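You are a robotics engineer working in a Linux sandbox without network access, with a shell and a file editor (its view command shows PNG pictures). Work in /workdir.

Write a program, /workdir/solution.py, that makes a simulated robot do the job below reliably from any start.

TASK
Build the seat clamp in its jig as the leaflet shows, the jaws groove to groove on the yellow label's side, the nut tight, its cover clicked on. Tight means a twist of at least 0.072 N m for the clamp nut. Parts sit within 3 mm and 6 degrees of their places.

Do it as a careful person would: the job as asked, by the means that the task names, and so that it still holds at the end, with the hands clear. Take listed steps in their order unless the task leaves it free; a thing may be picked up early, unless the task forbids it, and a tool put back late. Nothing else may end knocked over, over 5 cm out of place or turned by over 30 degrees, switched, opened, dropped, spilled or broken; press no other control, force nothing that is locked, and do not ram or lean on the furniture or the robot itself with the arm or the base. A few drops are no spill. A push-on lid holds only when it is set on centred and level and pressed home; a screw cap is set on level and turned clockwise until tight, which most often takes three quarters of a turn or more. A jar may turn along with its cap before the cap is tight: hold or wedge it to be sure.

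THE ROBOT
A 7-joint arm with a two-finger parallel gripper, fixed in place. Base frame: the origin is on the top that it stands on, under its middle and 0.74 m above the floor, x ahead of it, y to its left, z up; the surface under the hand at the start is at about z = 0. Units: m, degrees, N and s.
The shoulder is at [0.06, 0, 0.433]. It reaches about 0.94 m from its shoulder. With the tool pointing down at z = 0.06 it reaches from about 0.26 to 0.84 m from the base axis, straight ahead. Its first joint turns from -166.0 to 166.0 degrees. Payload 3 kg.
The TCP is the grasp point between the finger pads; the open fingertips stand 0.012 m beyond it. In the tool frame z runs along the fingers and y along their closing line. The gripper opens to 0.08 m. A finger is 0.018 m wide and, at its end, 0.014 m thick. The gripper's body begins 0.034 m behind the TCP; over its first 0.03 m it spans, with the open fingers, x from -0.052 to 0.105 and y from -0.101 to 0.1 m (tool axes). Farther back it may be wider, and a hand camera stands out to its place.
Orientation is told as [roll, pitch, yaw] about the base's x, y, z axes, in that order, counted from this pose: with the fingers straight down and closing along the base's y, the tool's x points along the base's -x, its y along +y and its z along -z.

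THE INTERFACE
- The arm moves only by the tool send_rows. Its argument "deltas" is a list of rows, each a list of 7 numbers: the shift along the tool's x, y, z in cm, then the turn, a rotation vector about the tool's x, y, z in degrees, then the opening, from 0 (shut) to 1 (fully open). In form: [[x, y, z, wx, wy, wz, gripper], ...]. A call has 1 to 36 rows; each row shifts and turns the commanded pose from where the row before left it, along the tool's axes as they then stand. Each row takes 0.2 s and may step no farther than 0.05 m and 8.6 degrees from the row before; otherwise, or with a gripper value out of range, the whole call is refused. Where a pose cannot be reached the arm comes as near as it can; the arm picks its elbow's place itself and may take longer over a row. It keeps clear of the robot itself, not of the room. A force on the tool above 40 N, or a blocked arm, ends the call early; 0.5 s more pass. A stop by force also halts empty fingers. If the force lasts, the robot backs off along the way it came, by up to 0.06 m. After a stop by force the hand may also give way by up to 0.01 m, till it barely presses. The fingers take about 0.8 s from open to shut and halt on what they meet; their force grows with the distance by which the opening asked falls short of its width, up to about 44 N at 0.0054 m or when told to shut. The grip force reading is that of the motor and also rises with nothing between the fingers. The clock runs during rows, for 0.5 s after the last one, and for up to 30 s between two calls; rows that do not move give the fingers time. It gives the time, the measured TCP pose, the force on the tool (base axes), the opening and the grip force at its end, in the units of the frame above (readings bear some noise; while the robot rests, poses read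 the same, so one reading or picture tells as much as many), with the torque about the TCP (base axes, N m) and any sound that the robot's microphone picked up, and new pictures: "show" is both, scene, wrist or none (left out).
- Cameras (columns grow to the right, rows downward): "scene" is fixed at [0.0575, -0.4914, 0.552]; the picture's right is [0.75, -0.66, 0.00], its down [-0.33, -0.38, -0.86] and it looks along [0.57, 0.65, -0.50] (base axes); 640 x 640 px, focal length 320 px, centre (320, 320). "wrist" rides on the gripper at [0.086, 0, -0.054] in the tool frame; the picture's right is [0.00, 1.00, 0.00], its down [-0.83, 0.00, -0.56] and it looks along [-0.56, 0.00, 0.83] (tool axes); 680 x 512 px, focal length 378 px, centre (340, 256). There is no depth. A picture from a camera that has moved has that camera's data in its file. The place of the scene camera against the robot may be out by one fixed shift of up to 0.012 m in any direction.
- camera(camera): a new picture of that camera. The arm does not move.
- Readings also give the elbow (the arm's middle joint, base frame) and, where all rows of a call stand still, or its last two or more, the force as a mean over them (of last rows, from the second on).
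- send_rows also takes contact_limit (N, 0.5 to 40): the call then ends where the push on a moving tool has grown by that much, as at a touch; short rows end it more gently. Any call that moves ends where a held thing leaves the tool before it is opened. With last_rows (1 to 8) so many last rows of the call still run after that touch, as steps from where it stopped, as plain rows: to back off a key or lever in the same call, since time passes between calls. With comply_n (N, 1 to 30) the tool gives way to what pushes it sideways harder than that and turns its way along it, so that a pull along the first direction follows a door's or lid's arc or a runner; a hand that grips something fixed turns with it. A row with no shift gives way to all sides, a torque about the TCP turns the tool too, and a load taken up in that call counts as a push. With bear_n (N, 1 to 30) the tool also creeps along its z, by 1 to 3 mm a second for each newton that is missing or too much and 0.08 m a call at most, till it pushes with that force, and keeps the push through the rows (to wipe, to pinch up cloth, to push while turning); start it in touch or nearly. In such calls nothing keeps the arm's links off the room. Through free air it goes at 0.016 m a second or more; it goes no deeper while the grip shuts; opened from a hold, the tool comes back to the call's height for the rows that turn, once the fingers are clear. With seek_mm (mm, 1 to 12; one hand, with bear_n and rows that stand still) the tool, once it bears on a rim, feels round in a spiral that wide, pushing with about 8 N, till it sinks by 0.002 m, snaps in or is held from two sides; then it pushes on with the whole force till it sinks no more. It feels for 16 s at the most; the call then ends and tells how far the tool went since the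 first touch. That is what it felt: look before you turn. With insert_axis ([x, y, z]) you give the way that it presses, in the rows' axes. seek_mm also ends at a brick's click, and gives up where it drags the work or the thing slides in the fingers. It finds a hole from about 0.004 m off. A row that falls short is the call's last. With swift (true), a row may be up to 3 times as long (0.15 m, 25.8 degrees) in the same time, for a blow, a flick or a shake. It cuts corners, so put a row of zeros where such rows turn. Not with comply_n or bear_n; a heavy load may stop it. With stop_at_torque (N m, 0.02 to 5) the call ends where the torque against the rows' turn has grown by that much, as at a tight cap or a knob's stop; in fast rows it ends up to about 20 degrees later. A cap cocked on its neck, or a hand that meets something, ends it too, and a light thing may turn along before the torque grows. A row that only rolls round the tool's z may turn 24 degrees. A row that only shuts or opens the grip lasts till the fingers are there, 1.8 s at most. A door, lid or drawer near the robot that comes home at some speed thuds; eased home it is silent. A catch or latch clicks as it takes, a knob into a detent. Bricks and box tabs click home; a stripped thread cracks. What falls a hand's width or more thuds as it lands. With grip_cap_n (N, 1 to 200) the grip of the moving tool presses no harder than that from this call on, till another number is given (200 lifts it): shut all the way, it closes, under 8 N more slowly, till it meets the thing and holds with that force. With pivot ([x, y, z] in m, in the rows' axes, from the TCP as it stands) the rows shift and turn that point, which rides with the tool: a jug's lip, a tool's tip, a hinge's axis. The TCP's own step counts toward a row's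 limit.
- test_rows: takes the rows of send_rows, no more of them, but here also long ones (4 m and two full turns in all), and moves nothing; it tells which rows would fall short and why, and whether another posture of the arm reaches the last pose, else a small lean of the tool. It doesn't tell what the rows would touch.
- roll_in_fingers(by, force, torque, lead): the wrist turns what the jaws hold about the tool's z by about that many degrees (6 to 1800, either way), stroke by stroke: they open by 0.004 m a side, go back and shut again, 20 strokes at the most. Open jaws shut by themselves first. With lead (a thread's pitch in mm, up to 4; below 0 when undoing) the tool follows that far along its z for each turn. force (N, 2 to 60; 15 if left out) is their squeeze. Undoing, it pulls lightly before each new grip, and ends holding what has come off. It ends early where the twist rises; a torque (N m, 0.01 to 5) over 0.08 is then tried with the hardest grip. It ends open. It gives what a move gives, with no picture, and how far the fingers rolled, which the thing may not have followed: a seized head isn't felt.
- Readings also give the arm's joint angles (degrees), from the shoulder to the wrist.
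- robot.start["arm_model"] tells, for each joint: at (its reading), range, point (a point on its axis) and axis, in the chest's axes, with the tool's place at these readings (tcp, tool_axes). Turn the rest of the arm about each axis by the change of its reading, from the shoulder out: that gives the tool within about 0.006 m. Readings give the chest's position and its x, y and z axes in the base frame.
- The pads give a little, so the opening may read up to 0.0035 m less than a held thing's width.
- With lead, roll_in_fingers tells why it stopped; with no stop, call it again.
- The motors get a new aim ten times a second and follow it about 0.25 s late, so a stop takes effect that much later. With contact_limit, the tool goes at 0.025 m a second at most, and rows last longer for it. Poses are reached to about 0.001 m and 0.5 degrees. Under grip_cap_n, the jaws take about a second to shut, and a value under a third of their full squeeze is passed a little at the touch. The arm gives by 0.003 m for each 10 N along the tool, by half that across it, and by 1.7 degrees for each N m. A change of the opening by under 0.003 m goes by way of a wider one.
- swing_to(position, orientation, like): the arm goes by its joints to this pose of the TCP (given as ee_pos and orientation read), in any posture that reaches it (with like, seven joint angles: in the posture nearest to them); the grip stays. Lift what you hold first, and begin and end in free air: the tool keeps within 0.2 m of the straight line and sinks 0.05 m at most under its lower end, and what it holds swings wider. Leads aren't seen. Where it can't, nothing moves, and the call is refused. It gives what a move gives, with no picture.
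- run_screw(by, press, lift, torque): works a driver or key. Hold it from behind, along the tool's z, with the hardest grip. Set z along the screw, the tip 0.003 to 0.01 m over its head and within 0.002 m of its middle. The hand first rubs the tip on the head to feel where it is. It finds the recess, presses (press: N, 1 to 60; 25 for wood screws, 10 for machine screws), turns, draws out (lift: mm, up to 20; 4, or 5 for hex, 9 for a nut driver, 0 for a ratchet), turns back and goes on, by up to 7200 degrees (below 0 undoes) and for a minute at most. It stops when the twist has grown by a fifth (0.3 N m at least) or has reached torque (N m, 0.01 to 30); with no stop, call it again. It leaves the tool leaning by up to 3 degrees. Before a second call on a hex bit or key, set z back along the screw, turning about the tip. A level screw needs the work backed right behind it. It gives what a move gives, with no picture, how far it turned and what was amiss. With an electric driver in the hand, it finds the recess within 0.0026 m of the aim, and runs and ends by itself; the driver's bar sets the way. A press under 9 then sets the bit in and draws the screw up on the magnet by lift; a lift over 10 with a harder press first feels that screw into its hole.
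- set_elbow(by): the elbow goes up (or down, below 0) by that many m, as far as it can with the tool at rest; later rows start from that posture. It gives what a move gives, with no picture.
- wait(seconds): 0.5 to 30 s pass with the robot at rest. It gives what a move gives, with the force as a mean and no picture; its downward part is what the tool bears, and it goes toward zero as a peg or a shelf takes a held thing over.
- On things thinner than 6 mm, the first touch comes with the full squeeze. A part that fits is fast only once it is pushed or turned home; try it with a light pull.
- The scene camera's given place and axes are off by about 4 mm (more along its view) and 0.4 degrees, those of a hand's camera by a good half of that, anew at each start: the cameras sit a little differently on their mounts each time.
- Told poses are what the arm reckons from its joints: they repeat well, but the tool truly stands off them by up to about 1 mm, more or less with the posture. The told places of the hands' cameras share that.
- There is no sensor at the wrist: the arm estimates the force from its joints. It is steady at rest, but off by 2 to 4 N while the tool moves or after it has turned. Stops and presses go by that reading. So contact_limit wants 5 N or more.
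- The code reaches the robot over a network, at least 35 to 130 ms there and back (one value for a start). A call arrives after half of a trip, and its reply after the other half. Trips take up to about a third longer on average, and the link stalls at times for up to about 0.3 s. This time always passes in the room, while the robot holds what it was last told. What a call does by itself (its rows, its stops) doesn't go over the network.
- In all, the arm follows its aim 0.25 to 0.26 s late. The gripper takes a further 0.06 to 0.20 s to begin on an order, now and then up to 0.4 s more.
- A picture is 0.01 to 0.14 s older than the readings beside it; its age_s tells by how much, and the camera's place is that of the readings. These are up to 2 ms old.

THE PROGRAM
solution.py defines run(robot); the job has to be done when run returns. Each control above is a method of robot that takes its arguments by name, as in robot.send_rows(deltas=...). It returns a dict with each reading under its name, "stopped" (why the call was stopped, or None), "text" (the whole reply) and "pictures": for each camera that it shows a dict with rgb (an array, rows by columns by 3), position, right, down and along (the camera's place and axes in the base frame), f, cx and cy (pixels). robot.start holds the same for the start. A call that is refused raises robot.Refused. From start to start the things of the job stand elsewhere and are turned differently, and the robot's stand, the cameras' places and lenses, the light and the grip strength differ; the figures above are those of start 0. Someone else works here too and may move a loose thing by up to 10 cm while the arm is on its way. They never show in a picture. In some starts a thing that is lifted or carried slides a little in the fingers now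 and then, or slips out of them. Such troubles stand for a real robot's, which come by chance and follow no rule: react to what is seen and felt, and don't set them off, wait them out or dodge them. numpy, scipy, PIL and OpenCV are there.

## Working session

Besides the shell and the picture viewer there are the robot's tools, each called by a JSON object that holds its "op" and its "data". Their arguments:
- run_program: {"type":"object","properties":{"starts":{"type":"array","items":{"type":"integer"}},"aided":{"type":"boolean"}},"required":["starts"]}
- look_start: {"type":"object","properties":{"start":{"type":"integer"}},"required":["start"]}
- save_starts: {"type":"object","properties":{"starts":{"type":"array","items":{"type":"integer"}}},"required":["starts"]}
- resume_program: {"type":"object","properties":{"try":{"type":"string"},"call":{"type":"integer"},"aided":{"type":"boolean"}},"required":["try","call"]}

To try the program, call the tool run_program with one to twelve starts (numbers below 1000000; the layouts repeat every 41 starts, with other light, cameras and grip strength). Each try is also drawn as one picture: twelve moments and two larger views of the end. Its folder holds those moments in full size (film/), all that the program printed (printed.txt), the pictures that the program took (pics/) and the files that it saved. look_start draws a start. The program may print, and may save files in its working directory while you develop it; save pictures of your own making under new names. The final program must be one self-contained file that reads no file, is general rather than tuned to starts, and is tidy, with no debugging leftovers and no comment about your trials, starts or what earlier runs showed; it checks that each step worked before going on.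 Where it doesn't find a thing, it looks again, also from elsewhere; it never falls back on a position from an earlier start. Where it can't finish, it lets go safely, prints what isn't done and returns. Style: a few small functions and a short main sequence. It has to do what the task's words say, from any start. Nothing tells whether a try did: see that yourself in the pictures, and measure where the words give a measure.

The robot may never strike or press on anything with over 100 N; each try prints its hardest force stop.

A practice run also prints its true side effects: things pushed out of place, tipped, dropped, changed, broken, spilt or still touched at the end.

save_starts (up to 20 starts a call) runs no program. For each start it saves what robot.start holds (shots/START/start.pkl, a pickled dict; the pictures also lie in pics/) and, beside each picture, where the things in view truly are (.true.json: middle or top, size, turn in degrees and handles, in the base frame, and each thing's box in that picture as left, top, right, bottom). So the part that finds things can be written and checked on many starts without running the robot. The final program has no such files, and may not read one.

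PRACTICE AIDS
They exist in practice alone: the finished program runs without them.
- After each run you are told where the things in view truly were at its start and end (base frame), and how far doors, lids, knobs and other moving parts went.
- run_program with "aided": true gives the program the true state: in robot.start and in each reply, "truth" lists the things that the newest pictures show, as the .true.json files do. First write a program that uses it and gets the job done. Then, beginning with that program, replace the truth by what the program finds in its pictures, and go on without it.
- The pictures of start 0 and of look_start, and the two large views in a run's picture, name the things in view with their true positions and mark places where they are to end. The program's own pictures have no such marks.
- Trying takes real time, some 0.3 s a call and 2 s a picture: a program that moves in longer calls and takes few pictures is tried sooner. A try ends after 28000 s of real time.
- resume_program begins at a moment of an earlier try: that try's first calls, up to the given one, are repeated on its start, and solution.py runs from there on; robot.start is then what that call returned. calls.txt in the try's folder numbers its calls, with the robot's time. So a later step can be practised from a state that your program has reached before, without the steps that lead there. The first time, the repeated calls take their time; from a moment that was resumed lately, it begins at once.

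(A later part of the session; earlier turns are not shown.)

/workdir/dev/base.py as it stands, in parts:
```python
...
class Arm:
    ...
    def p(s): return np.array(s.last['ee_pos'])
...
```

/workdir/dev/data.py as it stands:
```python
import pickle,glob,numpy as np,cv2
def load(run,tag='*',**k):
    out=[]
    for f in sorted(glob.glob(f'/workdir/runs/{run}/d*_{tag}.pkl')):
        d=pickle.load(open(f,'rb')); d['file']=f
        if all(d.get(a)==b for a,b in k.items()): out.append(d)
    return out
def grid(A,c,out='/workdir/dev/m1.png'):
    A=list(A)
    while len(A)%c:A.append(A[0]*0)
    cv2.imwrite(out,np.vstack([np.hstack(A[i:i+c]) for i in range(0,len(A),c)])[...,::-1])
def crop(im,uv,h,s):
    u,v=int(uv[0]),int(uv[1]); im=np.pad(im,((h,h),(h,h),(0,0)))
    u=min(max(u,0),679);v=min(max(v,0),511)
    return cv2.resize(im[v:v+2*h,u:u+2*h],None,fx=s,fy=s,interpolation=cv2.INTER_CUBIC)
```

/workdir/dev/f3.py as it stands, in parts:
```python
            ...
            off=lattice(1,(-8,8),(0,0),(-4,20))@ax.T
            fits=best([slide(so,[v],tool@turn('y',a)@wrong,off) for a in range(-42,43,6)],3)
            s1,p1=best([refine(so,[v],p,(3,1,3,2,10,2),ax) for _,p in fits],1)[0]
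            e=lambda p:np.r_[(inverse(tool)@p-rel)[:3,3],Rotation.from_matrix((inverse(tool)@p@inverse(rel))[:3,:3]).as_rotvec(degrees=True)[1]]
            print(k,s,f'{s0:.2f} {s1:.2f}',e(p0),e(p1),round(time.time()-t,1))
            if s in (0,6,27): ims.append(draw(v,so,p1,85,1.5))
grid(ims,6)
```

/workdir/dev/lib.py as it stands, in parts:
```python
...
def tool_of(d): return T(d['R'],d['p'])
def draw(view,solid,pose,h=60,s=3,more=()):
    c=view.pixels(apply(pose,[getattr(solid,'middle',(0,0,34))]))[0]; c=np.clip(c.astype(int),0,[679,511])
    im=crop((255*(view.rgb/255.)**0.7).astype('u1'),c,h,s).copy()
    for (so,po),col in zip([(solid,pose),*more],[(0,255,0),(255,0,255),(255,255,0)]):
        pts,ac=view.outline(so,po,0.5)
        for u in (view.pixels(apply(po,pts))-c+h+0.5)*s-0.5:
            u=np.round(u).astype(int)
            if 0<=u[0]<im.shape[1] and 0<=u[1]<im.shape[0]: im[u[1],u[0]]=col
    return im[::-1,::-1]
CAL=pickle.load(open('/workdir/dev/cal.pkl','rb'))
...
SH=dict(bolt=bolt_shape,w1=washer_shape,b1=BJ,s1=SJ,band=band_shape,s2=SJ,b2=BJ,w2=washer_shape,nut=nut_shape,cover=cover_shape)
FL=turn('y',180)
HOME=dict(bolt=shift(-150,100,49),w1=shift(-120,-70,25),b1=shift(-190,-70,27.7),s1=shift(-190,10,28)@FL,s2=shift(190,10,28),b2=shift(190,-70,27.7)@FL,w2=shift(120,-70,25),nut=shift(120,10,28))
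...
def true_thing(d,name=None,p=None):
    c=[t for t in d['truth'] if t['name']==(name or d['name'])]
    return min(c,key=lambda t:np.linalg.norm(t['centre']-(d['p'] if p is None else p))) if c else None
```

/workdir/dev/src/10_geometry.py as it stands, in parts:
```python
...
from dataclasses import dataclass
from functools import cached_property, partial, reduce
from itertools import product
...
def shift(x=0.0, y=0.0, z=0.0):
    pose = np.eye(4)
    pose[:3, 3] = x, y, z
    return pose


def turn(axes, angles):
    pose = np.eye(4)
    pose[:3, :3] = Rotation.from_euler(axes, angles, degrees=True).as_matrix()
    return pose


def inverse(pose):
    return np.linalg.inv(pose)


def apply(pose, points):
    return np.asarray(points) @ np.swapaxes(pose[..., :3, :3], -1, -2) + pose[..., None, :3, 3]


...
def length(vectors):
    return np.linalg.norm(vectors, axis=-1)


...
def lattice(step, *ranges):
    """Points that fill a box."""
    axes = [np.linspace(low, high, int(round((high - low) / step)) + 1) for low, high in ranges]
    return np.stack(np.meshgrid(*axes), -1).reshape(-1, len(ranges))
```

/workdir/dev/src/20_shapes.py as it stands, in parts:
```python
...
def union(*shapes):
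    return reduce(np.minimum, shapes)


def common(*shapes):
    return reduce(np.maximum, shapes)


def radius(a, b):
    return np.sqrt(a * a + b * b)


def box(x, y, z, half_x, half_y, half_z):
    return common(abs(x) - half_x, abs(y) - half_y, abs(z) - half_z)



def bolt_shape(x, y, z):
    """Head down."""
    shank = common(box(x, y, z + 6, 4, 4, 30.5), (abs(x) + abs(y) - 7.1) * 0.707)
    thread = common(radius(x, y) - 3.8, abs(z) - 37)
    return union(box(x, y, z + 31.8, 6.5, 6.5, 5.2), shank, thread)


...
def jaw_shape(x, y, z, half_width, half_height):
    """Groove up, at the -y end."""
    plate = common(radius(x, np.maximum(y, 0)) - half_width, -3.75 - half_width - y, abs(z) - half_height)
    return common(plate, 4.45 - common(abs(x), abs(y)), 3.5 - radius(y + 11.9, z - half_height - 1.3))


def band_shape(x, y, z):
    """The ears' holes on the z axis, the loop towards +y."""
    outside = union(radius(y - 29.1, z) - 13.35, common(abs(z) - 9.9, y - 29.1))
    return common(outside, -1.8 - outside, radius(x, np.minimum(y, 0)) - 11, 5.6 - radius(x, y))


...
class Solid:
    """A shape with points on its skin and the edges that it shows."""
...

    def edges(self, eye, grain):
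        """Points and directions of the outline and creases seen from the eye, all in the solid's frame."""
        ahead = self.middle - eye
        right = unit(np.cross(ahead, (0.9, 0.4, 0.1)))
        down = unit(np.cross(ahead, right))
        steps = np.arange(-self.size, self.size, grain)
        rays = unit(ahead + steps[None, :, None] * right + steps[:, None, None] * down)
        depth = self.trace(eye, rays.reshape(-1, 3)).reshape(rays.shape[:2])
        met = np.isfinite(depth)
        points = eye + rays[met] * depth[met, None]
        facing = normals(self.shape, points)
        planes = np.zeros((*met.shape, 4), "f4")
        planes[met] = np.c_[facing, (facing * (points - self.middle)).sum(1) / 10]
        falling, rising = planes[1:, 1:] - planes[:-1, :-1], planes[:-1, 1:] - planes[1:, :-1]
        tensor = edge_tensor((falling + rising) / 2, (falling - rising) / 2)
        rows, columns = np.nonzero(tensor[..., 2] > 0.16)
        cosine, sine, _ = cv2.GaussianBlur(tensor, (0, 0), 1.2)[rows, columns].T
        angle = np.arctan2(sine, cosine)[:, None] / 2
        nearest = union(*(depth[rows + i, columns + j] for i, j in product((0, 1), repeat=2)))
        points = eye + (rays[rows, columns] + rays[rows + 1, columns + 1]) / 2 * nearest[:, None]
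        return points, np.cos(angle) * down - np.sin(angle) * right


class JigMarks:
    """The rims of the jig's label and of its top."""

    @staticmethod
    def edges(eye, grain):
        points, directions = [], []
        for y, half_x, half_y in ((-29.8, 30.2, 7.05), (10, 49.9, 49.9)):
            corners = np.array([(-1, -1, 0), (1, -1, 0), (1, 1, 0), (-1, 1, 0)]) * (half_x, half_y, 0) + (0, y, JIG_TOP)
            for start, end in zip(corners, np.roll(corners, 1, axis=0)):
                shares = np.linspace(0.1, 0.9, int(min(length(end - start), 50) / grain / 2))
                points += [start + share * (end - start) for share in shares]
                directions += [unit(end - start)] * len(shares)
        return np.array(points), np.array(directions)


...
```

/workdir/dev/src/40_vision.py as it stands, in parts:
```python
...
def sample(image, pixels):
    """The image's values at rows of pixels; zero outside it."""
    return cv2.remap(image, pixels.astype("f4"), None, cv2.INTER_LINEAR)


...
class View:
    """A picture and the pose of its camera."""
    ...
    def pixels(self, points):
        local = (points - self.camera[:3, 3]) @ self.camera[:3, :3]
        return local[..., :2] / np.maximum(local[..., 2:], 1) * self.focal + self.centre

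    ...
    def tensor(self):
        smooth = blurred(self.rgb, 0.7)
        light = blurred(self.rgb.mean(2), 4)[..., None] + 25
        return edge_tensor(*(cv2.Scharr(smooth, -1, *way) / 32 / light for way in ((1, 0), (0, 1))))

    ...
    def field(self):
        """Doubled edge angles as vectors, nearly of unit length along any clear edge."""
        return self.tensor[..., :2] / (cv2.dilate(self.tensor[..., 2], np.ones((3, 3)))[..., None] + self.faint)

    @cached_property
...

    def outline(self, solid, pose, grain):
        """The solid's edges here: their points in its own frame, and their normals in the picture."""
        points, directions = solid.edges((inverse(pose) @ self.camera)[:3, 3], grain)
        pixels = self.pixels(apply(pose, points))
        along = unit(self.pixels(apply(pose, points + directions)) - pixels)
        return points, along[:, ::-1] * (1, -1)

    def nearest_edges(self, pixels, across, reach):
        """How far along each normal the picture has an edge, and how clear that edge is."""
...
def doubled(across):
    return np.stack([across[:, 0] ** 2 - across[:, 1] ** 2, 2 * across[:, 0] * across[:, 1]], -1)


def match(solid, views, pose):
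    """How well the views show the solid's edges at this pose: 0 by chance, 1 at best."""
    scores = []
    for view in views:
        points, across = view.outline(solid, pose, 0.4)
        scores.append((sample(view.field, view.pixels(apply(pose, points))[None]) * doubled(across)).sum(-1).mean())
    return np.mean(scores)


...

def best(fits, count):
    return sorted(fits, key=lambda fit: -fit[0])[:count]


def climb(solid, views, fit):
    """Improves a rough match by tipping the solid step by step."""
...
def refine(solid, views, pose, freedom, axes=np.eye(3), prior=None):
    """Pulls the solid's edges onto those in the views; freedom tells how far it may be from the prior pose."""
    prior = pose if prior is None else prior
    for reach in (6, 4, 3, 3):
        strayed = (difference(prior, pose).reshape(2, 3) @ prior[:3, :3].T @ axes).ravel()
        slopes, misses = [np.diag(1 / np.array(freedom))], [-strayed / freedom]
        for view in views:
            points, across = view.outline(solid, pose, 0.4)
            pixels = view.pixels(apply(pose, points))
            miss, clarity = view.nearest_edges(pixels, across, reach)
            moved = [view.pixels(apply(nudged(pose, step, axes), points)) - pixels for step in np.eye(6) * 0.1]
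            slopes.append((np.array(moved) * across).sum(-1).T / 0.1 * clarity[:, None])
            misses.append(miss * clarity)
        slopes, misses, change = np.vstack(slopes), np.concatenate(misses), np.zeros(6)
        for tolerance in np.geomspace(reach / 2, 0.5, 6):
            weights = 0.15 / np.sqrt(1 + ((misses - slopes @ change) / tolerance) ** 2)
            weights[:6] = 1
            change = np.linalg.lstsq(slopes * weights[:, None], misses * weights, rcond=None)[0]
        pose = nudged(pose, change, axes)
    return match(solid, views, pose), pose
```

```bash
cd /workdir/dev && python - <<'EOF'
s=open('src/20_shapes.py').read()
a=s.index("        rows, columns = np.nonzero(tensor"); b=s.index("class JigMarks")
s=s[:a]+'''        marked = tensor[..., 2:] > 0.16
        nearest = union(depth[1:, 1:], depth[:-1, :-1], depth[:-1, 1:], depth[1:, :-1])[..., None]
        points = eye + (rays[1:, 1:] + rays[:-1, :-1]) / 2 * np.where(marked, nearest, 0)
        cells = (np.dstack([points, tensor[..., :2], marked]) * marked).reshape(count, 3, count, 3, 6).sum((1, 3))
        cells = cells[cells[..., 5] > 1]
        angle = np.arctan2(cells[:, 4:5], cells[:, 3:4]) / 2
        return cells[:, :3] / cells[:, 5:], np.cos(angle) * down - np.sin(angle) * right


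'''+s[b:]
s=s.replace("steps = np.arange(-self.size, self.size, grain)","steps = np.linspace(-self.size, self.size, 3 * count + 1)").replace("def edges(self, eye, grain):","def edges(self, eye, count):")
s=s.replace("def edges(eye, grain)","def edges(eye, count)").replace("int(min(length(end - start), 50) / grain / 2)","int(count * min(length(end - start) / 70, 1))").replace('''top."""

    @static''','''top."""
    size = 70

    @static''')
open('src/20_shapes.py','w').write(s)
s=open('src/40_vision.py').read()
a=s.index("def match"); b=s.index("def best")
s=s[:a]+'''ROUGH, FINE = 24, 48
def match(solid, views, pose, offsets=np.zeros((1, 3)), count=FINE):
    """For each shift of the pose, how well the views show the solid's edges there: 0 by chance, about 1 at best."""
    scores = np.zeros(len(offsets))
    for view in views:
        points, across = view.outline(solid, pose, count)
        found = sample(view.field if count == FINE else view.soft_field, view.pixels(apply(pose, points) + offsets[:, None]))
        scores += found.reshape(len(offsets), -1) @ doubled(across).ravel() / np.sqrt(4 * count * (len(points) + 1))
    return scores / len(views)


def slide(solid, views, pose, offsets):
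    """The best rough match over shifts of the pose, and the pose that has it."""
    scores = match(solid, views, pose, offsets, ROUGH)
    return scores.max(), shift(*offsets[scores.argmax()]) @ pose


'''+s[b:]
s=s.replace("view.outline(solid, pose, 0.4)","view.outline(solid, pose, FINE)").replace("pose, grain)","pose, count)").replace("3], grain)","3], count)").replace("return match(solid, views, pose), pose","return match(solid, views, pose)[0], pose").replace("weights = 0.15 /","weights = 0.4 /")
open('src/40_vision.py','w').write(s)
s=open('lib.py').read().replace("outline(so,po,0.5)","outline(so,po,60)"); open('lib.py','w').write(s)
s=open('f3.py').read().replace("refine(so,[v],p,(3,1,3,2,10,2),ax)","refine(so,[v],p,(2,1,6,2,10,2),ax,tool@shift(1.5,0,-4)@rel)").replace("print(k,s,f'{s0:.2f} {s1:.2f}',e(p0),e(p1),round(time.time()-t,1))","print(k,s,f'{s0:.2f} {s1:.2f}',e(p1)[[0,2,3]].round(1),end=' | ')").replace("grid(ims","    print()\ngrid(ims").replace("(0,6,27)","(0,5,27)")
open('f3.py','w').write(s)
EOF
export OMP_NUM_THREADS=1 OPENBLAS_NUM_THREADS=1; time python f3.py
```

```text
bolt 0 0.30 0.32 [ 1.1 -0.3 -1.9] | bolt 1 0.27 0.36 [ 1.2 -1.2 -2.6] | bolt 5 0.17 0.27 [1.8 8.9 5. ] | bolt 6 0.34 0.35 [ 1.6 -1.  -0.3] | bolt 9 0.37 0.32 [2.1 0.3 5.4] | bolt 27 0.35 0.35 [ 1.1 -1.2 -2.6] | bolt 34 0.34 0.34 [ 1.1 -0.9 -1. ] | 
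w1 0 0.64 0.64 [ 0.2 -0.2  0.2] | w1 1 0.71 0.70 [ 0.1 -0.6  0.6] | w1 5 0.75 0.73 [ 0.4 -0.3  0.2] | w1 6 0.69 0.68 [ 0.1 -0.4  0.4] | w1 9 0.71 0.70 [ 0.2 -0.7  0.3] | w1 27 0.62 0.61 [ 0.4 -0.9  0.8] | w1 34 0.72 0.72 [ 0.  -0.   0.3] | 
b1 0 0.59 0.59 [ 0.5 -0.2  0. ] | b1 1 0.59 0.46 [ 0.4 -0.2 -0.9] | b1 6 0.59 0.57 [ 0.3 -0.2  0.6] | b1 9 0.47 0.53 [ 1.9  5.6 22.8] | b1 27 0.48 0.55 [-0.2 -0.3  1.1] | b1 34 0.58 0.58 [0.2 0.1 0. ] | 
s1 0 0.44 0.37 [ 1.5  6.8 43. ] | s1 1 0.40 0.36 [ 1.3  6.7 43.4] | s1 6 0.46 0.47 [ 0.9 -0.7  1.4] | s1 9 0.46 0.47 [ 0.5  8.6 45.7] | s1 27 0.49 0.51 [-0.5  0.1 -0.5] | s1 34 0.41 0.43 [ 1.4  6.7 43.3] | 
band 0 0.59 0.60 [ 0.2 -0.2 -0.5] | band 9 0.68 0.68 [ 0.  -0.   0.1] | band 34 0.63 0.65 [-0.3 -0.4  0.1] | 
s2 0 0.50 0.51 [ 0.4 -0.6  0.5] | s2 1 0.56 0.50 [ 1.2  6.9 23.7] | s2 5 0.22 0.44 [-0.6 -0.1 -0.2] | s2 6 0.56 0.53 [-1.   0.9 -1.6] | s2 9 0.51 0.50 [ 0.9 -0.5  1. ] | s2 27 0.49 0.52 [-0.1 -0.3  0.6] | s2 34 0.50 0.50 [ 0.2 -0.4  0.8] | 
b2 0 0.52 0.50 [ 0.3 -0.5  0.1] | b2 1 0.56 0.56 [ 0.4 -0.2  0.4] | b2 6 0.54 0.56 [-0.2  0.2  0.2] | b2 9 0.47 0.55 [ 0.8 -0.4  1.1] | b2 27 0.36 0.49 [ 0.3 -0.9  0.8] | b2 34 0.53 0.55 [ 0.4 -0.3  0.7] | 
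w2 0 0.69 0.69 [ 0.1 -0.8  0.1] | w2 1 0.68 0.67 [ 0.4 -0.6  0.3] | w2 6 0.70 0.69 [ 0.5 -0.4  0.4] | w2 9 0.71 0.46 [  0.7 -14.   25.2] | w2 27 0.66 0.65 [ 0.7 -0.7  0.5] | w2 34 0.58 0.57 [-0.4 -0.6  0.4] | 
nut 0 0.53 0.55 [-0.2  0.  -1. ] | nut 1 0.54 0.57 [-0.4  0.2 -0.8] | nut 6 0.52 0.52 [ 0.4 -0.2 -0.5] | nut 9 0.48 0.50 [-0.2 -0.1  1.5] | nut 27 0.43 0.42 [ 0.3 -0.5 -0.3] | nut 34 0.58 0.62 [-0.7 -0.1 -0.6] | 
cover 0 0.45 0.48 [-0.1  0.3  1.2] | cover 1 0.46 0.52 [-0.3 -0.2  2. ] | cover 9 0.49 0.54 [-0.6  0.6  0.5] | cover 27 0.48 0.51 [ 0.1 -0.5  2.7] | cover 34 0.49 0.54 [-0.6 -0.5  1.3] | 
real	0m38.554s
user	0m37.371s
sys	0m1.050s
```

View /workdir/dev/m1.png

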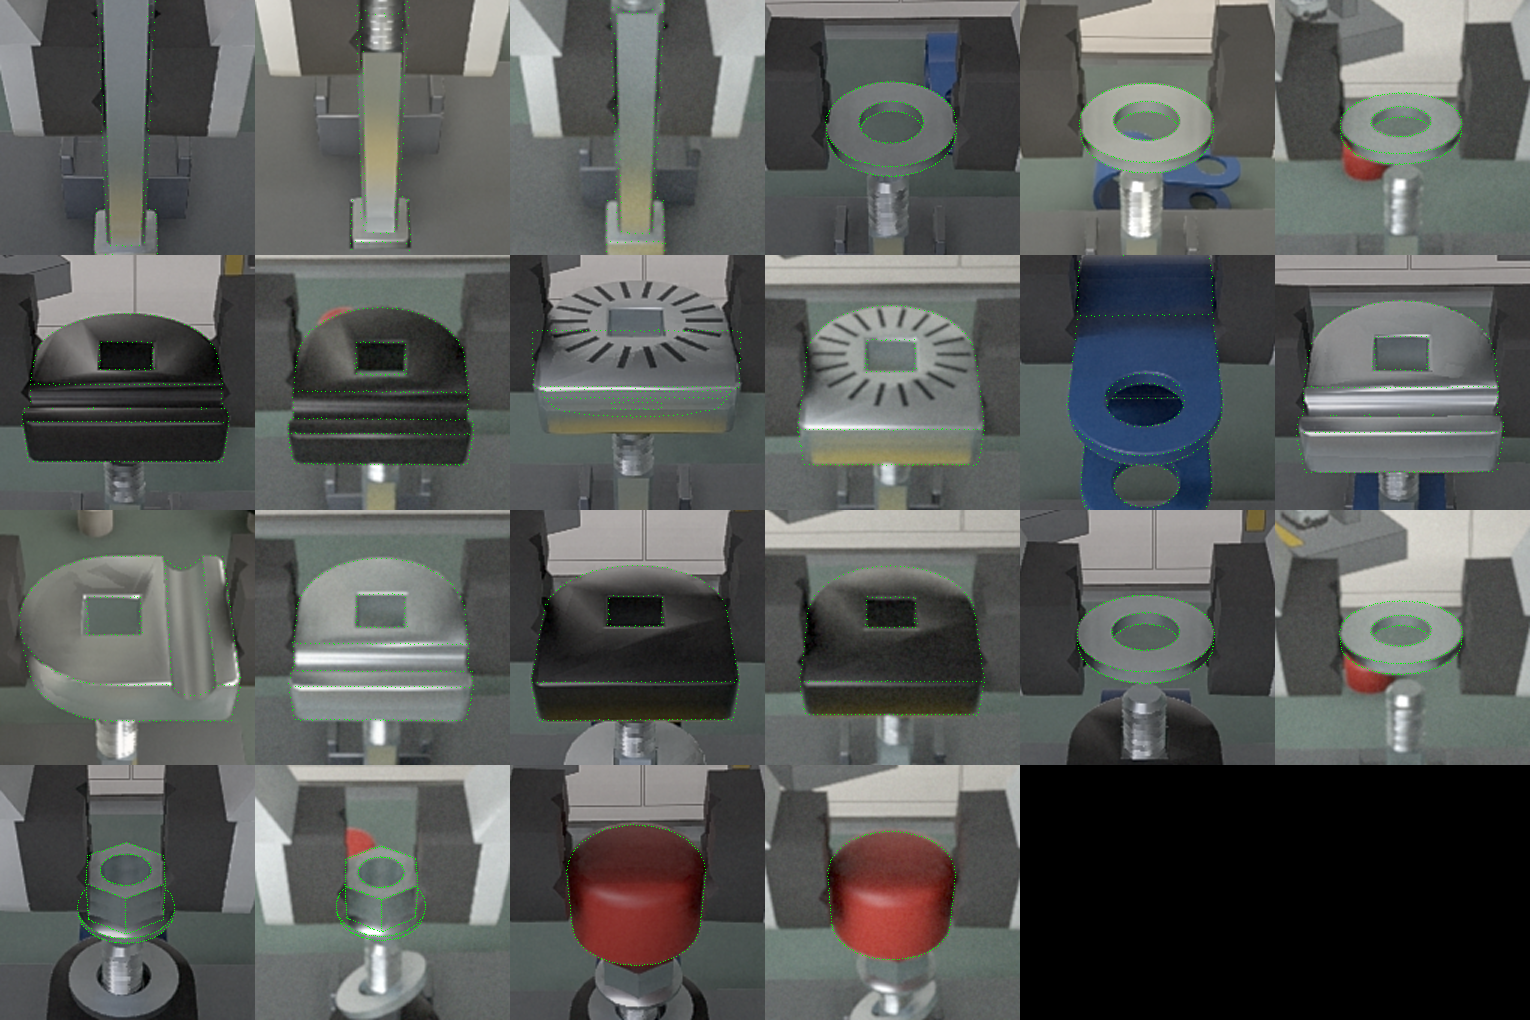

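```bash
cd /workdir/dev && python - <<'EOF'
s=open('src/40_vision.py').read()
s=s.replace('''        return self.tensor[..., :2] / (cv2.dilate(self.tensor[..., 2], np.ones((3, 3)))[..., None] + self.faint)
''','''        energy = self.tensor[..., 2] + 1e-9
        sharp = 1 - cv2.morphologyEx(energy, cv2.MORPH_OPEN, np.ones((7, 7))) / energy
        return self.tensor[..., :2] * (sharp ** 2 / (cv2.dilate(energy, np.ones((3, 3))) + self.faint))[..., None]
''')
s=s.replace("/ np.sqrt(4 * count * (len(points) + 1))","/ (3 * count + len(points) / 3)")
open('src/40_vision.py','w').write(s)
s=open('src/20_shapes.py').read()
s=s.replace('''def band_shape''','''def black_jaw_shape(x, y, z):
    return jaw_shape(x, y, z, 14.7, 3.45)


def silver_jaw_shape(x, y, z):
    serration = abs(np.sin(10 * np.arctan2(y, x))) * 1.1 - 0.45
    return common(jaw_shape(x, y, z, 15, 3.9), -common(serration, abs(radius(x, y) - 11.2) - 2.9, z + 3.5))


def band_shape''')
open('src/20_shapes.py','w').write(s)
s=open('src/10_geometry.py').read().replace("partial, ",""); open('src/10_geometry.py','w').write(s)
import re
s=open('lib.py').read(); s=re.sub("BJ=partial.*","BJ=black_jaw_shape;SJ=silver_jaw_shape",s); open('lib.py','w').write(s)
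s=open('f3.py').read().replace("for a in range(-42,43,6)],3)","for a in range(-42,43,6)],4)"); open('f3.py','w').write(s)
EOF
export OMP_NUM_THREADS=1 OPENBLAS_NUM_THREADS=1; time python f3.py
```

```text
bolt 0 0.25 0.22 [2.7 4.4 7.3] | bolt 1 0.22 0.23 [ 2.   7.2 -0.9] | bolt 5 0.12 0.24 [ 3.   9.6 22.1] | bolt 6 0.27 0.28 [ 1.6 -1.  -0.3] | bolt 9 0.30 0.28 [ 1.1 -1.9 -0.3] | bolt 27 0.28 0.28 [ 1.1 -1.2 -2.6] | bolt 34 0.28 0.28 [ 1.1 -0.9 -1. ] | 
w1 0 0.60 0.59 [ 0.2 -0.2  0.2] | w1 1 0.66 0.65 [ 0.1 -0.6  0.6] | w1 5 0.70 0.68 [ 0.4 -0.3  0.2] | w1 6 0.62 0.60 [ 0.1 -0.4  0.4] | w1 9 0.64 0.64 [ 0.2 -0.7  0.3] | w1 27 0.56 0.55 [ 0.4 -0.9  0.8] | w1 34 0.67 0.67 [ 0.  -0.   0.3] | 
b1 0 0.53 0.53 [ 0.5 -0.2  0. ] | b1 1 0.53 0.40 [ 0.4 -0.2 -0.9] | b1 6 0.50 0.47 [ 0.3 -0.2  0.6] | b1 9 0.41 0.44 [-0.2 -0.3 -1.5] | b1 27 0.42 0.49 [-0.2 -0.3  1.1] | b1 34 0.53 0.52 [0.2 0.1 0. ] | 
s1 0 0.45 0.46 [ 0.1 -0.  -1. ] | s1 1 0.42 0.45 [-0.4 -0.1 -1.3] | s1 6 0.45 0.48 [-0.5 -0.3 -2.7] | s1 9 0.47 0.48 [-0.3 -0.  -1.1] | s1 27 0.48 0.49 [-0.6  0.  -0.6] | s1 34 0.43 0.45 [-0.6  0.2 -1.1] | 
band 0 0.52 0.53 [ 0.2 -0.3 -0.5] | band 9 0.58 0.58 [ 0.  -0.   0.2] | band 34 0.55 0.57 [-0.2 -0.7 -0.5] | 
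s2 0 0.45 0.46 [ 0.4 -0.6  0.5] | s2 1 0.49 0.50 [ 0.2 -0.3  0.7] | s2 5 0.18 0.39 [-0.6 -0.1 -0.2] | s2 6 0.48 0.46 [ 0.5 -0.2  0.8] | s2 9 0.45 0.47 [-0.1  0.2 -0.7] | s2 27 0.43 0.48 [-0.7  0.1 -1.3] | s2 34 0.45 0.45 [ 0.2 -0.4  0.8] | 
b2 0 0.44 0.37 [ 0.  -0.2 -1.2] | b2 1 0.47 0.47 [ 0.4 -0.2  0.4] | b2 6 0.44 0.45 [-0.3  0.3  0.2] | b2 9 0.36 0.35 [ 0.4 -0.4 -0.4] | b2 27 0.29 0.41 [ 0.3 -0.9  0.8] | b2 34 0.46 0.40 [ 0.2 -1.6 -5.5] | 
w2 0 0.64 0.64 [ 0.1 -0.8  0.1] | w2 1 0.63 0.62 [ 0.4 -0.6  0.3] | w2 6 0.64 0.63 [ 0.5 -0.4  0.4] | w2 9 0.65 0.64 [ 0.  -0.2  0.2] | w2 27 0.60 0.59 [ 0.7 -0.7  0.5] | w2 34 0.53 0.52 [-0.4 -0.6  0.4] | 
nut 0 0.49 0.50 [-0.2  0.  -1. ] | nut 1 0.48 0.50 [-0.3  0.2 -0.8] | nut 6 0.48 0.48 [ 0.4 -0.2 -0.5] | nut 9 0.45 0.48 [-0.2 -0.1  1.5] | nut 27 0.41 0.40 [ 0.3 -0.5 -0.3] | nut 34 0.54 0.57 [-0.7 -0.1 -0.6] | 
cover 0 0.34 0.36 [-0.1  0.3  1.2] | cover 1 0.34 0.38 [-0.3 -0.2  2. ] | cover 9 0.39 0.43 [-0.6  0.6  0.5] | cover 27 0.36 0.38 [ 0.  -0.5  2.7] | cover 34 0.37 0.42 [-0.6 -0.5  1.3] | 
real	0m44.315s
user	0m43.442s
sys	0m0.860s
```

```bash
cd /workdir/dev && cat > f4.py <<'EOF'
from lib import *
so=Solid(bolt_shape); ims=[]
for s in (0,1,9,34):
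    M,J=CAL[s]; d=load(f'014_start{s}','hand',key='bolt')[0]; g=load(f'014_start{s}','grip',key='bolt')[0]
    rel=inverse(tool_of(g))@J@HOME['bolt']; rel[1,3]=0; v=View(d['pic'],tool_of(d)@M)
    s0,p0=refine(so,[v],tool_of(d)@rel,(.4,.4,.4,1,1,1))
    ims.append(draw(v,so,p0,150,3.5)[:920,400:650])
    c=v.pixels(p0[:3,3]); ims.append(crop(np.dstack([(length(v.field)*255).astype('u1')]*3),c,150,3.5)[::-1,::-1][:920,440:610])
grid([np.hstack(ims)],1)
EOF
python f4.py
```

```text
(no output)
```

View /workdir/dev/m1.png

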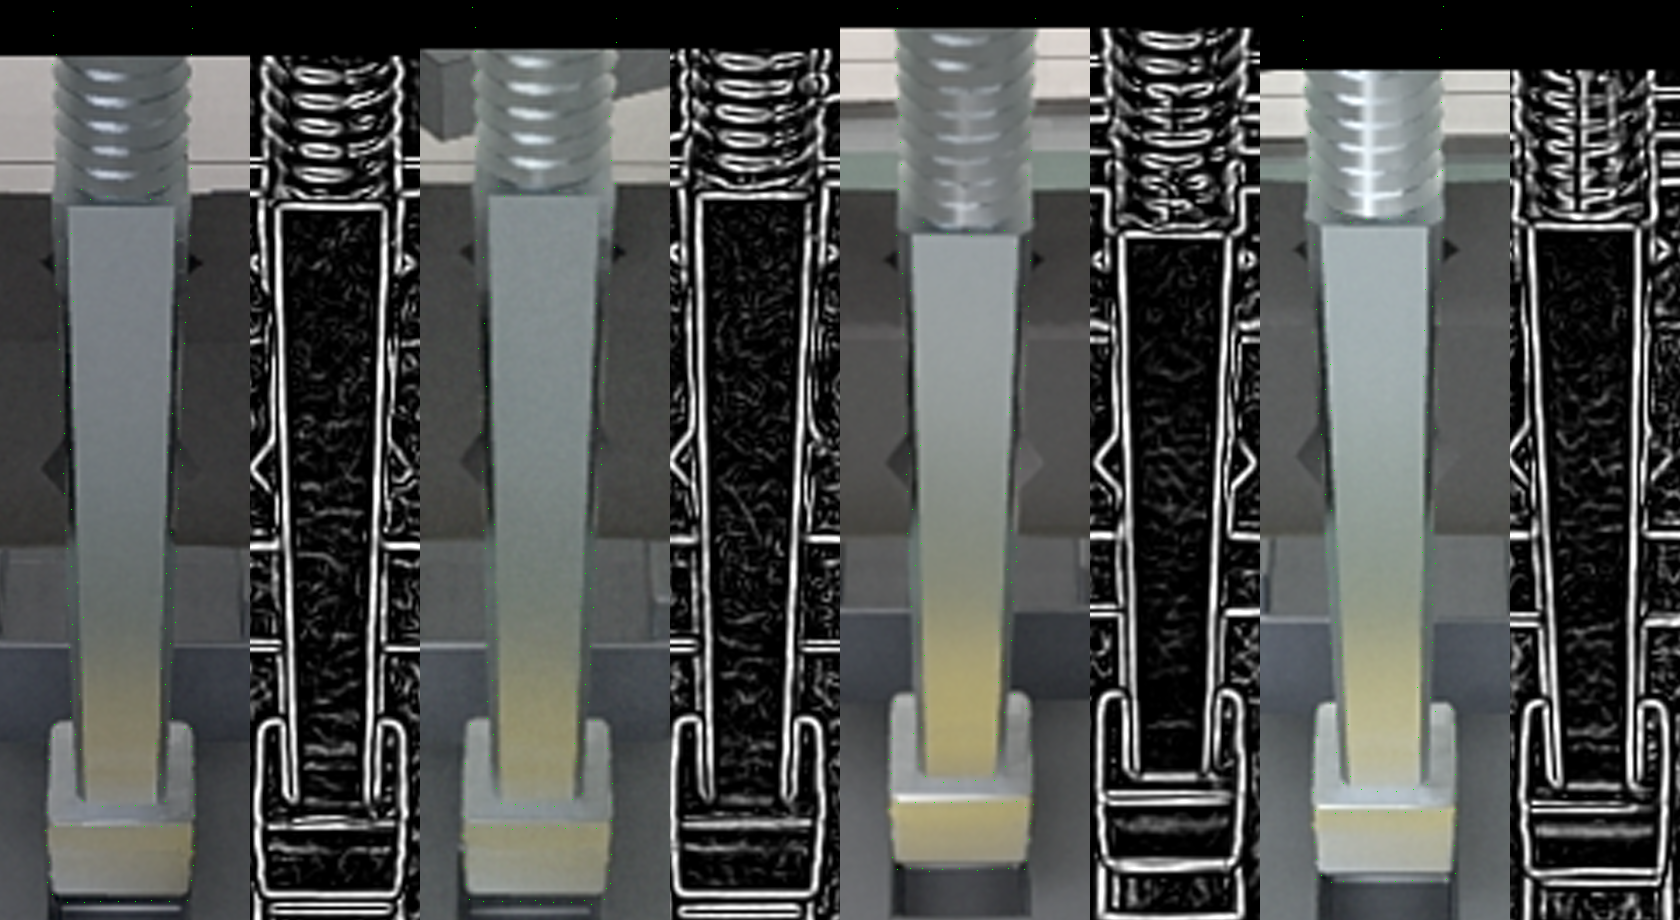

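```bash
cd /workdir/dev && python - <<'EOF'
s=open('src/40_vision.py').read()
s=s.replace("ROUGH, FINE = 24, 48","ROUGH, FINE = 1.6, 0.7").replace("/ (3 * count + len(points) / 3)","/ (6 * solid.size / spacing + len(points) / 3)").replace("count=FINE","spacing=FINE").replace("pose, count)","pose, spacing)").replace("3], count)","3], spacing)").replace("count == FINE","spacing == FINE")
open('src/40_vision.py','w').write(s)
s=open('src/20_shapes.py').read()
s=s.replace("def edges(self, eye, count):","def edges(self, eye, spacing):").replace("        steps = np.linspace(-self.size","        count = int(2 * self.size / spacing)\n        steps = np.linspace(-self.size")
s=s.replace("def edges(eye, count)","def edges(eye, spacing)").replace("int(count * min(length(end - start) / 70, 1))","int(min(length(end - start), 50) / spacing)").replace("size = 70","size = 40")
s=s.replace("box(x, y, z + 31.8, 6.5, 6.5, 5.2)","box(x, y, z + 31.7, 6.4, 6.4, 5)")
open('src/20_shapes.py','w').write(s)
s=open('lib.py').read().replace("outline(so,po,60)","outline(so,po,0.6)"); open('lib.py','w').write(s)
EOF
cat > f5.py <<'EOF'
from lib import *
def floor(J,p):
    q=apply(inverse(J),[p])[0]; return 12.*(abs(q[0])<280 and abs(q[1]-40)<150)
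RESTS=dict(band=[turn('x',5),turn('y',90)],cover=[np.eye(4),turn('y',180),turn('y',90)])
ims=[]; rng=np.random.default_rng(0)
for k,name in (('band','post band'),('cover','nut cover')):
    so=Solid(SH[k])
    for s in (0,1,5,6,9,19,27,34):
        M,J=CAL[s]; ds=load(f'014_start{s}','close',name=name)[:2]
        if len(ds)<2 or not true_thing(ds[0]): continue
        t=true_thing(ds[0]); c=np.array(t['centre'])*1000; V=[View(d['pic'],tool_of(d)@M) for d in ds]; t0=time.time()
        spot=c+[*rng.uniform(-7,7,2),0]; G=[]
        for r in RESTS[k]:
            r=r@shift(*-so.middle); r=shift(0,0,-apply(r,so.skin)[:,2].min())@r
            G+=[shift(*spot[:2],floor(J,c))@turn('z',y)@r for y in range(0,360,20)]
        off=lattice(2,(-12,12),(-12,12),(0,6))
        F=best([slide(so,V,g,off) for g in G],5); t1=time.time()
        F=[climb(so,V,f) for f in F]; t2=time.time()
        F=best([refine(so,V,p,(3,3,3,10,10,10)) for _,p in best(F,3)],3); p=F[0][1]
        print(k,s,np.array([f[0] for f in F]),apply(p,[so.middle])[0]-c,'tilt',np.degrees(np.arccos(p[2,2])).round(),t['tilt'],np.degrees(np.arctan2(-p[0,1],p[1,1])).round(),t['yaw'],np.array([t1-t0,t2-t1,time.time()-t2]))
        ims+=[draw(v,so,p,65,2) for v in V]
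grid(ims,6)
EOF
export OMP_NUM_THREADS=1 OPENBLAS_NUM_THREADS=1; (sed 's/^grid.*//' f3.py > f3b.py; python f3b.py > o1.txt 2>&1 &); time python f5.py; cat o1.txt
```

```text
band 0 [0.67 0.66 0.66] [-0.83 -0.49  1.46] tilt 5.0 5 -134.0 -133.0 [1.64 2.28 1.11]
band 1 [0.74 0.74 0.24] [0.54 0.08 0.68] tilt 5.0 5 -111.0 -112.0 [1.75 3.02 1.37]
band 5 [0.71 0.71 0.71] [ 0.32 -0.14  1.4 ] tilt 5.0 5 -1.0 -1.0 [1.35 2.42 1.19]
band 6 [0.66 0.66 0.31] [ 2.31 -0.04 -1.8 ] tilt 84.0 84 28.0 -45.0 [1.32 3.7  2.01]
band 9 [0.64 0.64 0.64] [ 0.36 -0.25  1.51] tilt 5.0 5 -180.0 -179.0 [1.97 2.95 1.5 ]
band 19 [0.75 0.75 0.75] [-0.1   1.27  0.27] tilt 4.0 5 -41.0 -41.0 [1.62 3.14 1.22]
band 34 [0.73 0.73 0.21] [-0.23  0.09 -0.05] tilt 5.0 5 -129.0 -129.0 [1.35 2.33 1.4 ]
cover 0 [0.51 0.51 0.51] [-0.44 -0.29 -1.15] tilt 174.0 0 36.0 36.0 [0.81 1.44 0.5 ]
cover 1 [0.54 0.54 0.54] [ 0.12  0.38 -1.69] tilt 176.0 0 -156.0 6.0 [1.   1.45 0.5 ]
cover 5 [0.49 0.49 0.49] [ 0.15 -0.02 -1.72] tilt 175.0 0 -76.0 -163.0 [1.01 1.58 0.5 ]
cover 6 [0.53 0.52 0.52] [ 1.12 -0.26 -0.23] tilt 175.0 180 63.0 -179.0 [1.1  1.46 0.43]
cover 9 [0.48 0.46 0.46] [ 0.63 -0.2  -2.14] tilt 175.0 0 87.0 70.0 [0.82 1.07 0.54]
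cover 19 [0.6  0.59 0.58] [0.   1.37 0.69] tilt 176.0 180 47.0 72.0 [1.55 1.37 0.6 ]
cover 27 [0.49 0.48 0.47] [-0.71  0.26 -2.07] tilt 176.0 0 70.0 -78.0 [0.8  1.01 0.34]
cover 34 [0.53 0.53 0.51] [-0.01  0.14 -2.06] tilt 175.0 0 -170.0 -52.0 [0.8  1.37 0.5 ]
bolt 0 0.42 0.43 [ 1.3 -0.5 -2.2] | bolt 1 0.40 0.42 [ 1.3 -1.2 -2.3] | bolt 5 0.19 0.37 [ 0.5 14.3 -1.2] | bolt 6 0.38 0.39 [ 1.6 -2.  -2. ] | bolt 9 0.39 0.38 [ 1.6 -2.7 -0. ] | bolt 27 0.38 0.39 [ 1.3 -1.1 -2.4] | bolt 34 0.41 0.42 [ 1.3 -1.1 -1.8] | 
w1 0 0.58 0.56 [ 0.4 -0.4  0.4] | w1 1 0.64 0.64 [ 0.2 -0.7  0.6] | w1 5 0.70 0.67 [ 0.7 -0.5  0.3] | w1 6 0.60 0.59 [ 0.2 -0.5  0.5] | w1 9 0.64 0.61 [ 0.4 -0.8  0.5] | w1 27 0.54 0.55 [ 0.5 -1.   0.9] | w1 34 0.63 0.64 [ 0.2 -0.2  0.4] | 
b1 0 0.55 0.55 [ 0.4 -0.2 -0. ] | b1 1 0.55 0.43 [ 0.2 -0.1 -1.1] | b1 6 0.52 0.47 [ 0.6  6.9 22.4] | b1 9 0.43 0.45 [-0.3 -0.2 -1.6] | b1 27 0.43 0.50 [-0.5 -0.1  1. ] | b1 34 0.54 0.54 [0.2 0.  0.1] | 
s1 0 0.46 0.47 [-0.3  0.3 -1.1] | s1 1 0.44 0.46 [-0.6 -0.3 -2.4] | s1 6 0.48 0.53 [-0.7 -0.2 -2.8] | s1 9 0.48 0.50 [-0.6 -0.1 -1.9] | s1 27 0.47 0.50 [-0.9  0.2 -0.8] | s1 34 0.47 0.48 [-1.2  0.7 -1.3] | 
band 0 0.58 0.59 [ 0.1 -0.1 -0.2] | band 9 0.60 0.59 [-0.1  0.1  0.3] | band 34 0.61 0.63 [-0.4 -0.5 -0.6] | 
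s2 0 0.48 0.47 [ 0.3 -0.5  0.5] | s2 1 0.47 0.41 [-0.9  0.5 -1.7] | s2 5 0.24 0.41 [-0.6 -0.  -0.4] | s2 6 0.47 0.47 [ 0.3 -0.1  0.8] | s2 9 0.46 0.48 [-0.3  0.4 -0.8] | s2 27 0.45 0.50 [-1.   0.3 -1.5] | s2 34 0.47 0.49 [-0.6  0.1 -0.8] | 
b2 0 0.47 0.38 [-0.4 -0.9 -4. ] | b2 1 0.48 0.48 [ 0.4 -0.2  0.3] | b2 6 0.46 0.49 [-0.5  0.5  0. ] | b2 9 0.38 0.38 [-0.3  0.2 -1.7] | b2 27 0.30 0.43 [ 0.2 -0.8  0.9] | b2 34 0.46 0.41 [ 0.2 -1.5 -5.4] | 
w2 0 0.62 0.60 [ 0.3 -0.9  0.1] | w2 1 0.61 0.61 [ 0.5 -0.6  0.3] | w2 6 0.60 0.60 [ 0.7 -0.5  0.5] | w2 9 0.62 0.61 [ 0.4 -0.5  0.4] | w2 27 0.58 0.58 [ 0.7 -0.7  0.6] | w2 34 0.50 0.50 [-0.  -0.8  0.6] | 
nut 0 0.46 0.46 [ 0.1 -0.1 -1. ] | nut 1 0.47 0.47 [ 0.  -0.  -0.6] | nut 6 0.46 0.45 [ 0.7 -0.4 -0.5] | nut 9 0.41 0.42 [ 0.4 -0.6  2.4] | nut 27 0.40 0.39 [ 0.5 -0.7 -0.4] | nut 34 0.50 0.51 [-0.4 -0.3 -0.4] | 
cover 0 0.33 0.36 [0.  0.2 1.6] | cover 1 0.32 0.37 [-0.2 -0.3  2.3] | cover 9 0.40 0.43 [-0.5  0.5  0.5] | cover 27 0.34 0.38 [ 0.  -0.5  2.7] | cover 34 0.36 0.40 [-0.6 -0.4  1.2] | 
real	1m5.254s
user	1m3.894s
sys	0m0.188s
```

View /workdir/dev/m1.png

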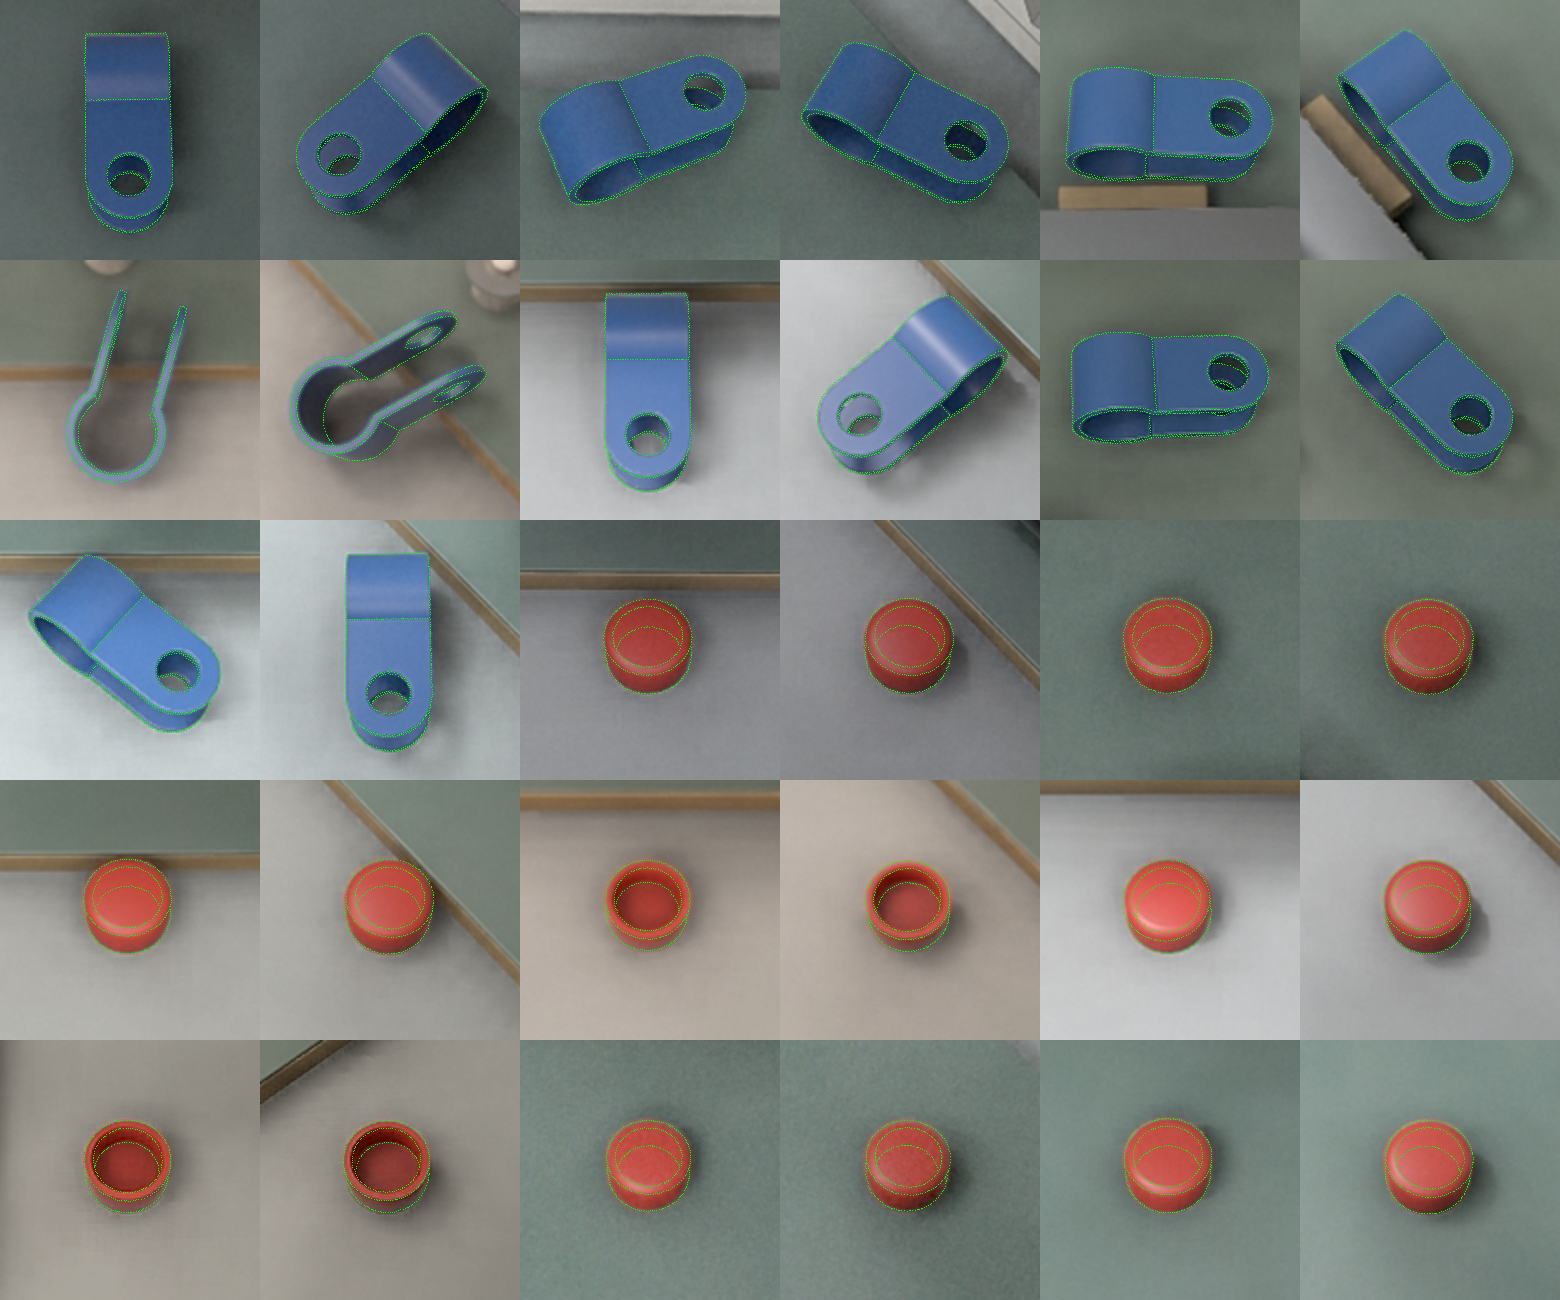

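```bash
cd /workdir/dev && cat > f6.py <<'EOF'
from lib import *
D=dict(ri=9.3,dz=4)
def cs(x,y,z):
    outside = radius(np.maximum(radius(x, y) - 8.7, 0), np.maximum(z - 3.6, 0)) - 3
    return common(outside, -6.6 - z, -common(radius(x, y) - D['ri'], z - D['dz']))
so=Solid(cs); S={}
def stats(V,p):
    o=[]
    for v in V:
        pts,ac=v.outline(so,p,FINE); u=v.pixels(apply(p,pts)); a=(sample(v.field,u[None])[0]*doubled(ac)).sum(1); m,cl=v.nearest_edges(u,ac,2)
        o.append((len(pts)*FINE,a.mean(),(cl*np.exp(-m*m/2)).mean()))
    return np.mean(o,0)
for s in (0,1,5,6,9,19,27,34):
    M,J=CAL[s]; ds=load(f'014_start{s}','close',name='nut cover')[:2]; t=true_thing(ds[0]); c=np.array(t['centre'])*1000; c[2]=6.8 if c[2]<10 else 18.8
    S[s]=([View(d['pic'],tool_of(d)@M) for d in ds],c,t['tilt'])
for n,vals in (('ri',(9,9.3,9.6,9.9,10.2)),('dz',(2,2.5,3,3.5,4,4.5,5,5.5))):
    o=[]
    for x in vals:
        D[n]=x; o.append(np.mean([refine(so,S[s][0],shift(*S[s][1])@FL,(3,3,1,1,1,1))[0] for s in (6,19)]))
    D[n]=vals[np.argmax(o)]; print(n,vals,np.array(o))
for s,(V,c,tilt) in S.items():
    out=[]
    for r in (np.eye(4),FL):
        sc,p=refine(so,V,shift(*c)@r,(3,3,.7,1,1,1)); out+=[round(sc,2),(p[:3,3]-c)[2].round(1),stats(V,p),'|']
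    print(s,tilt,*out)
EOF
export OMP_NUM_THREADS=1 OPENBLAS_NUM_THREADS=1; python f6.py
```

```text
ri (9, 9.3, 9.6, 9.9, 10.2) [0.48 0.54 0.59 0.61 0.57]
dz (2, 2.5, 3, 3.5, 4, 4.5, 5, 5.5) [0.61 0.62 0.62 0.62 0.61 0.6  0.59 0.59]
0 0 0.48 0.3 [80.15  0.69  0.79] | 0.49 -0.4 [205.45   0.37   0.4 ] |
1 0 0.51 0.2 [80.85  0.72  0.77] | 0.48 -0.6 [203.     0.37   0.37] |
5 0 0.44 0.2 [76.3   0.66  0.82] | 0.44 -0.4 [201.6    0.34   0.39] |
6 180 0.26 0.2 [81.9   0.37  0.58] | 0.54 -0.2 [206.15   0.41   0.63] |
9 0 0.46 0.1 [79.8   0.66  0.8 ] | 0.46 -0.5 [202.3    0.35   0.41] |
19 180 0.28 0.1 [81.55  0.4   0.58] | 0.7 0.4 [203.35   0.54   0.76] |
27 0 0.47 0.1 [82.6   0.65  0.71] | 0.46 -0.5 [201.6    0.36   0.35] |
34 0 0.5 0.2 [80.85  0.71  0.82] | 0.48 -0.6 [198.8    0.37   0.39] |
```

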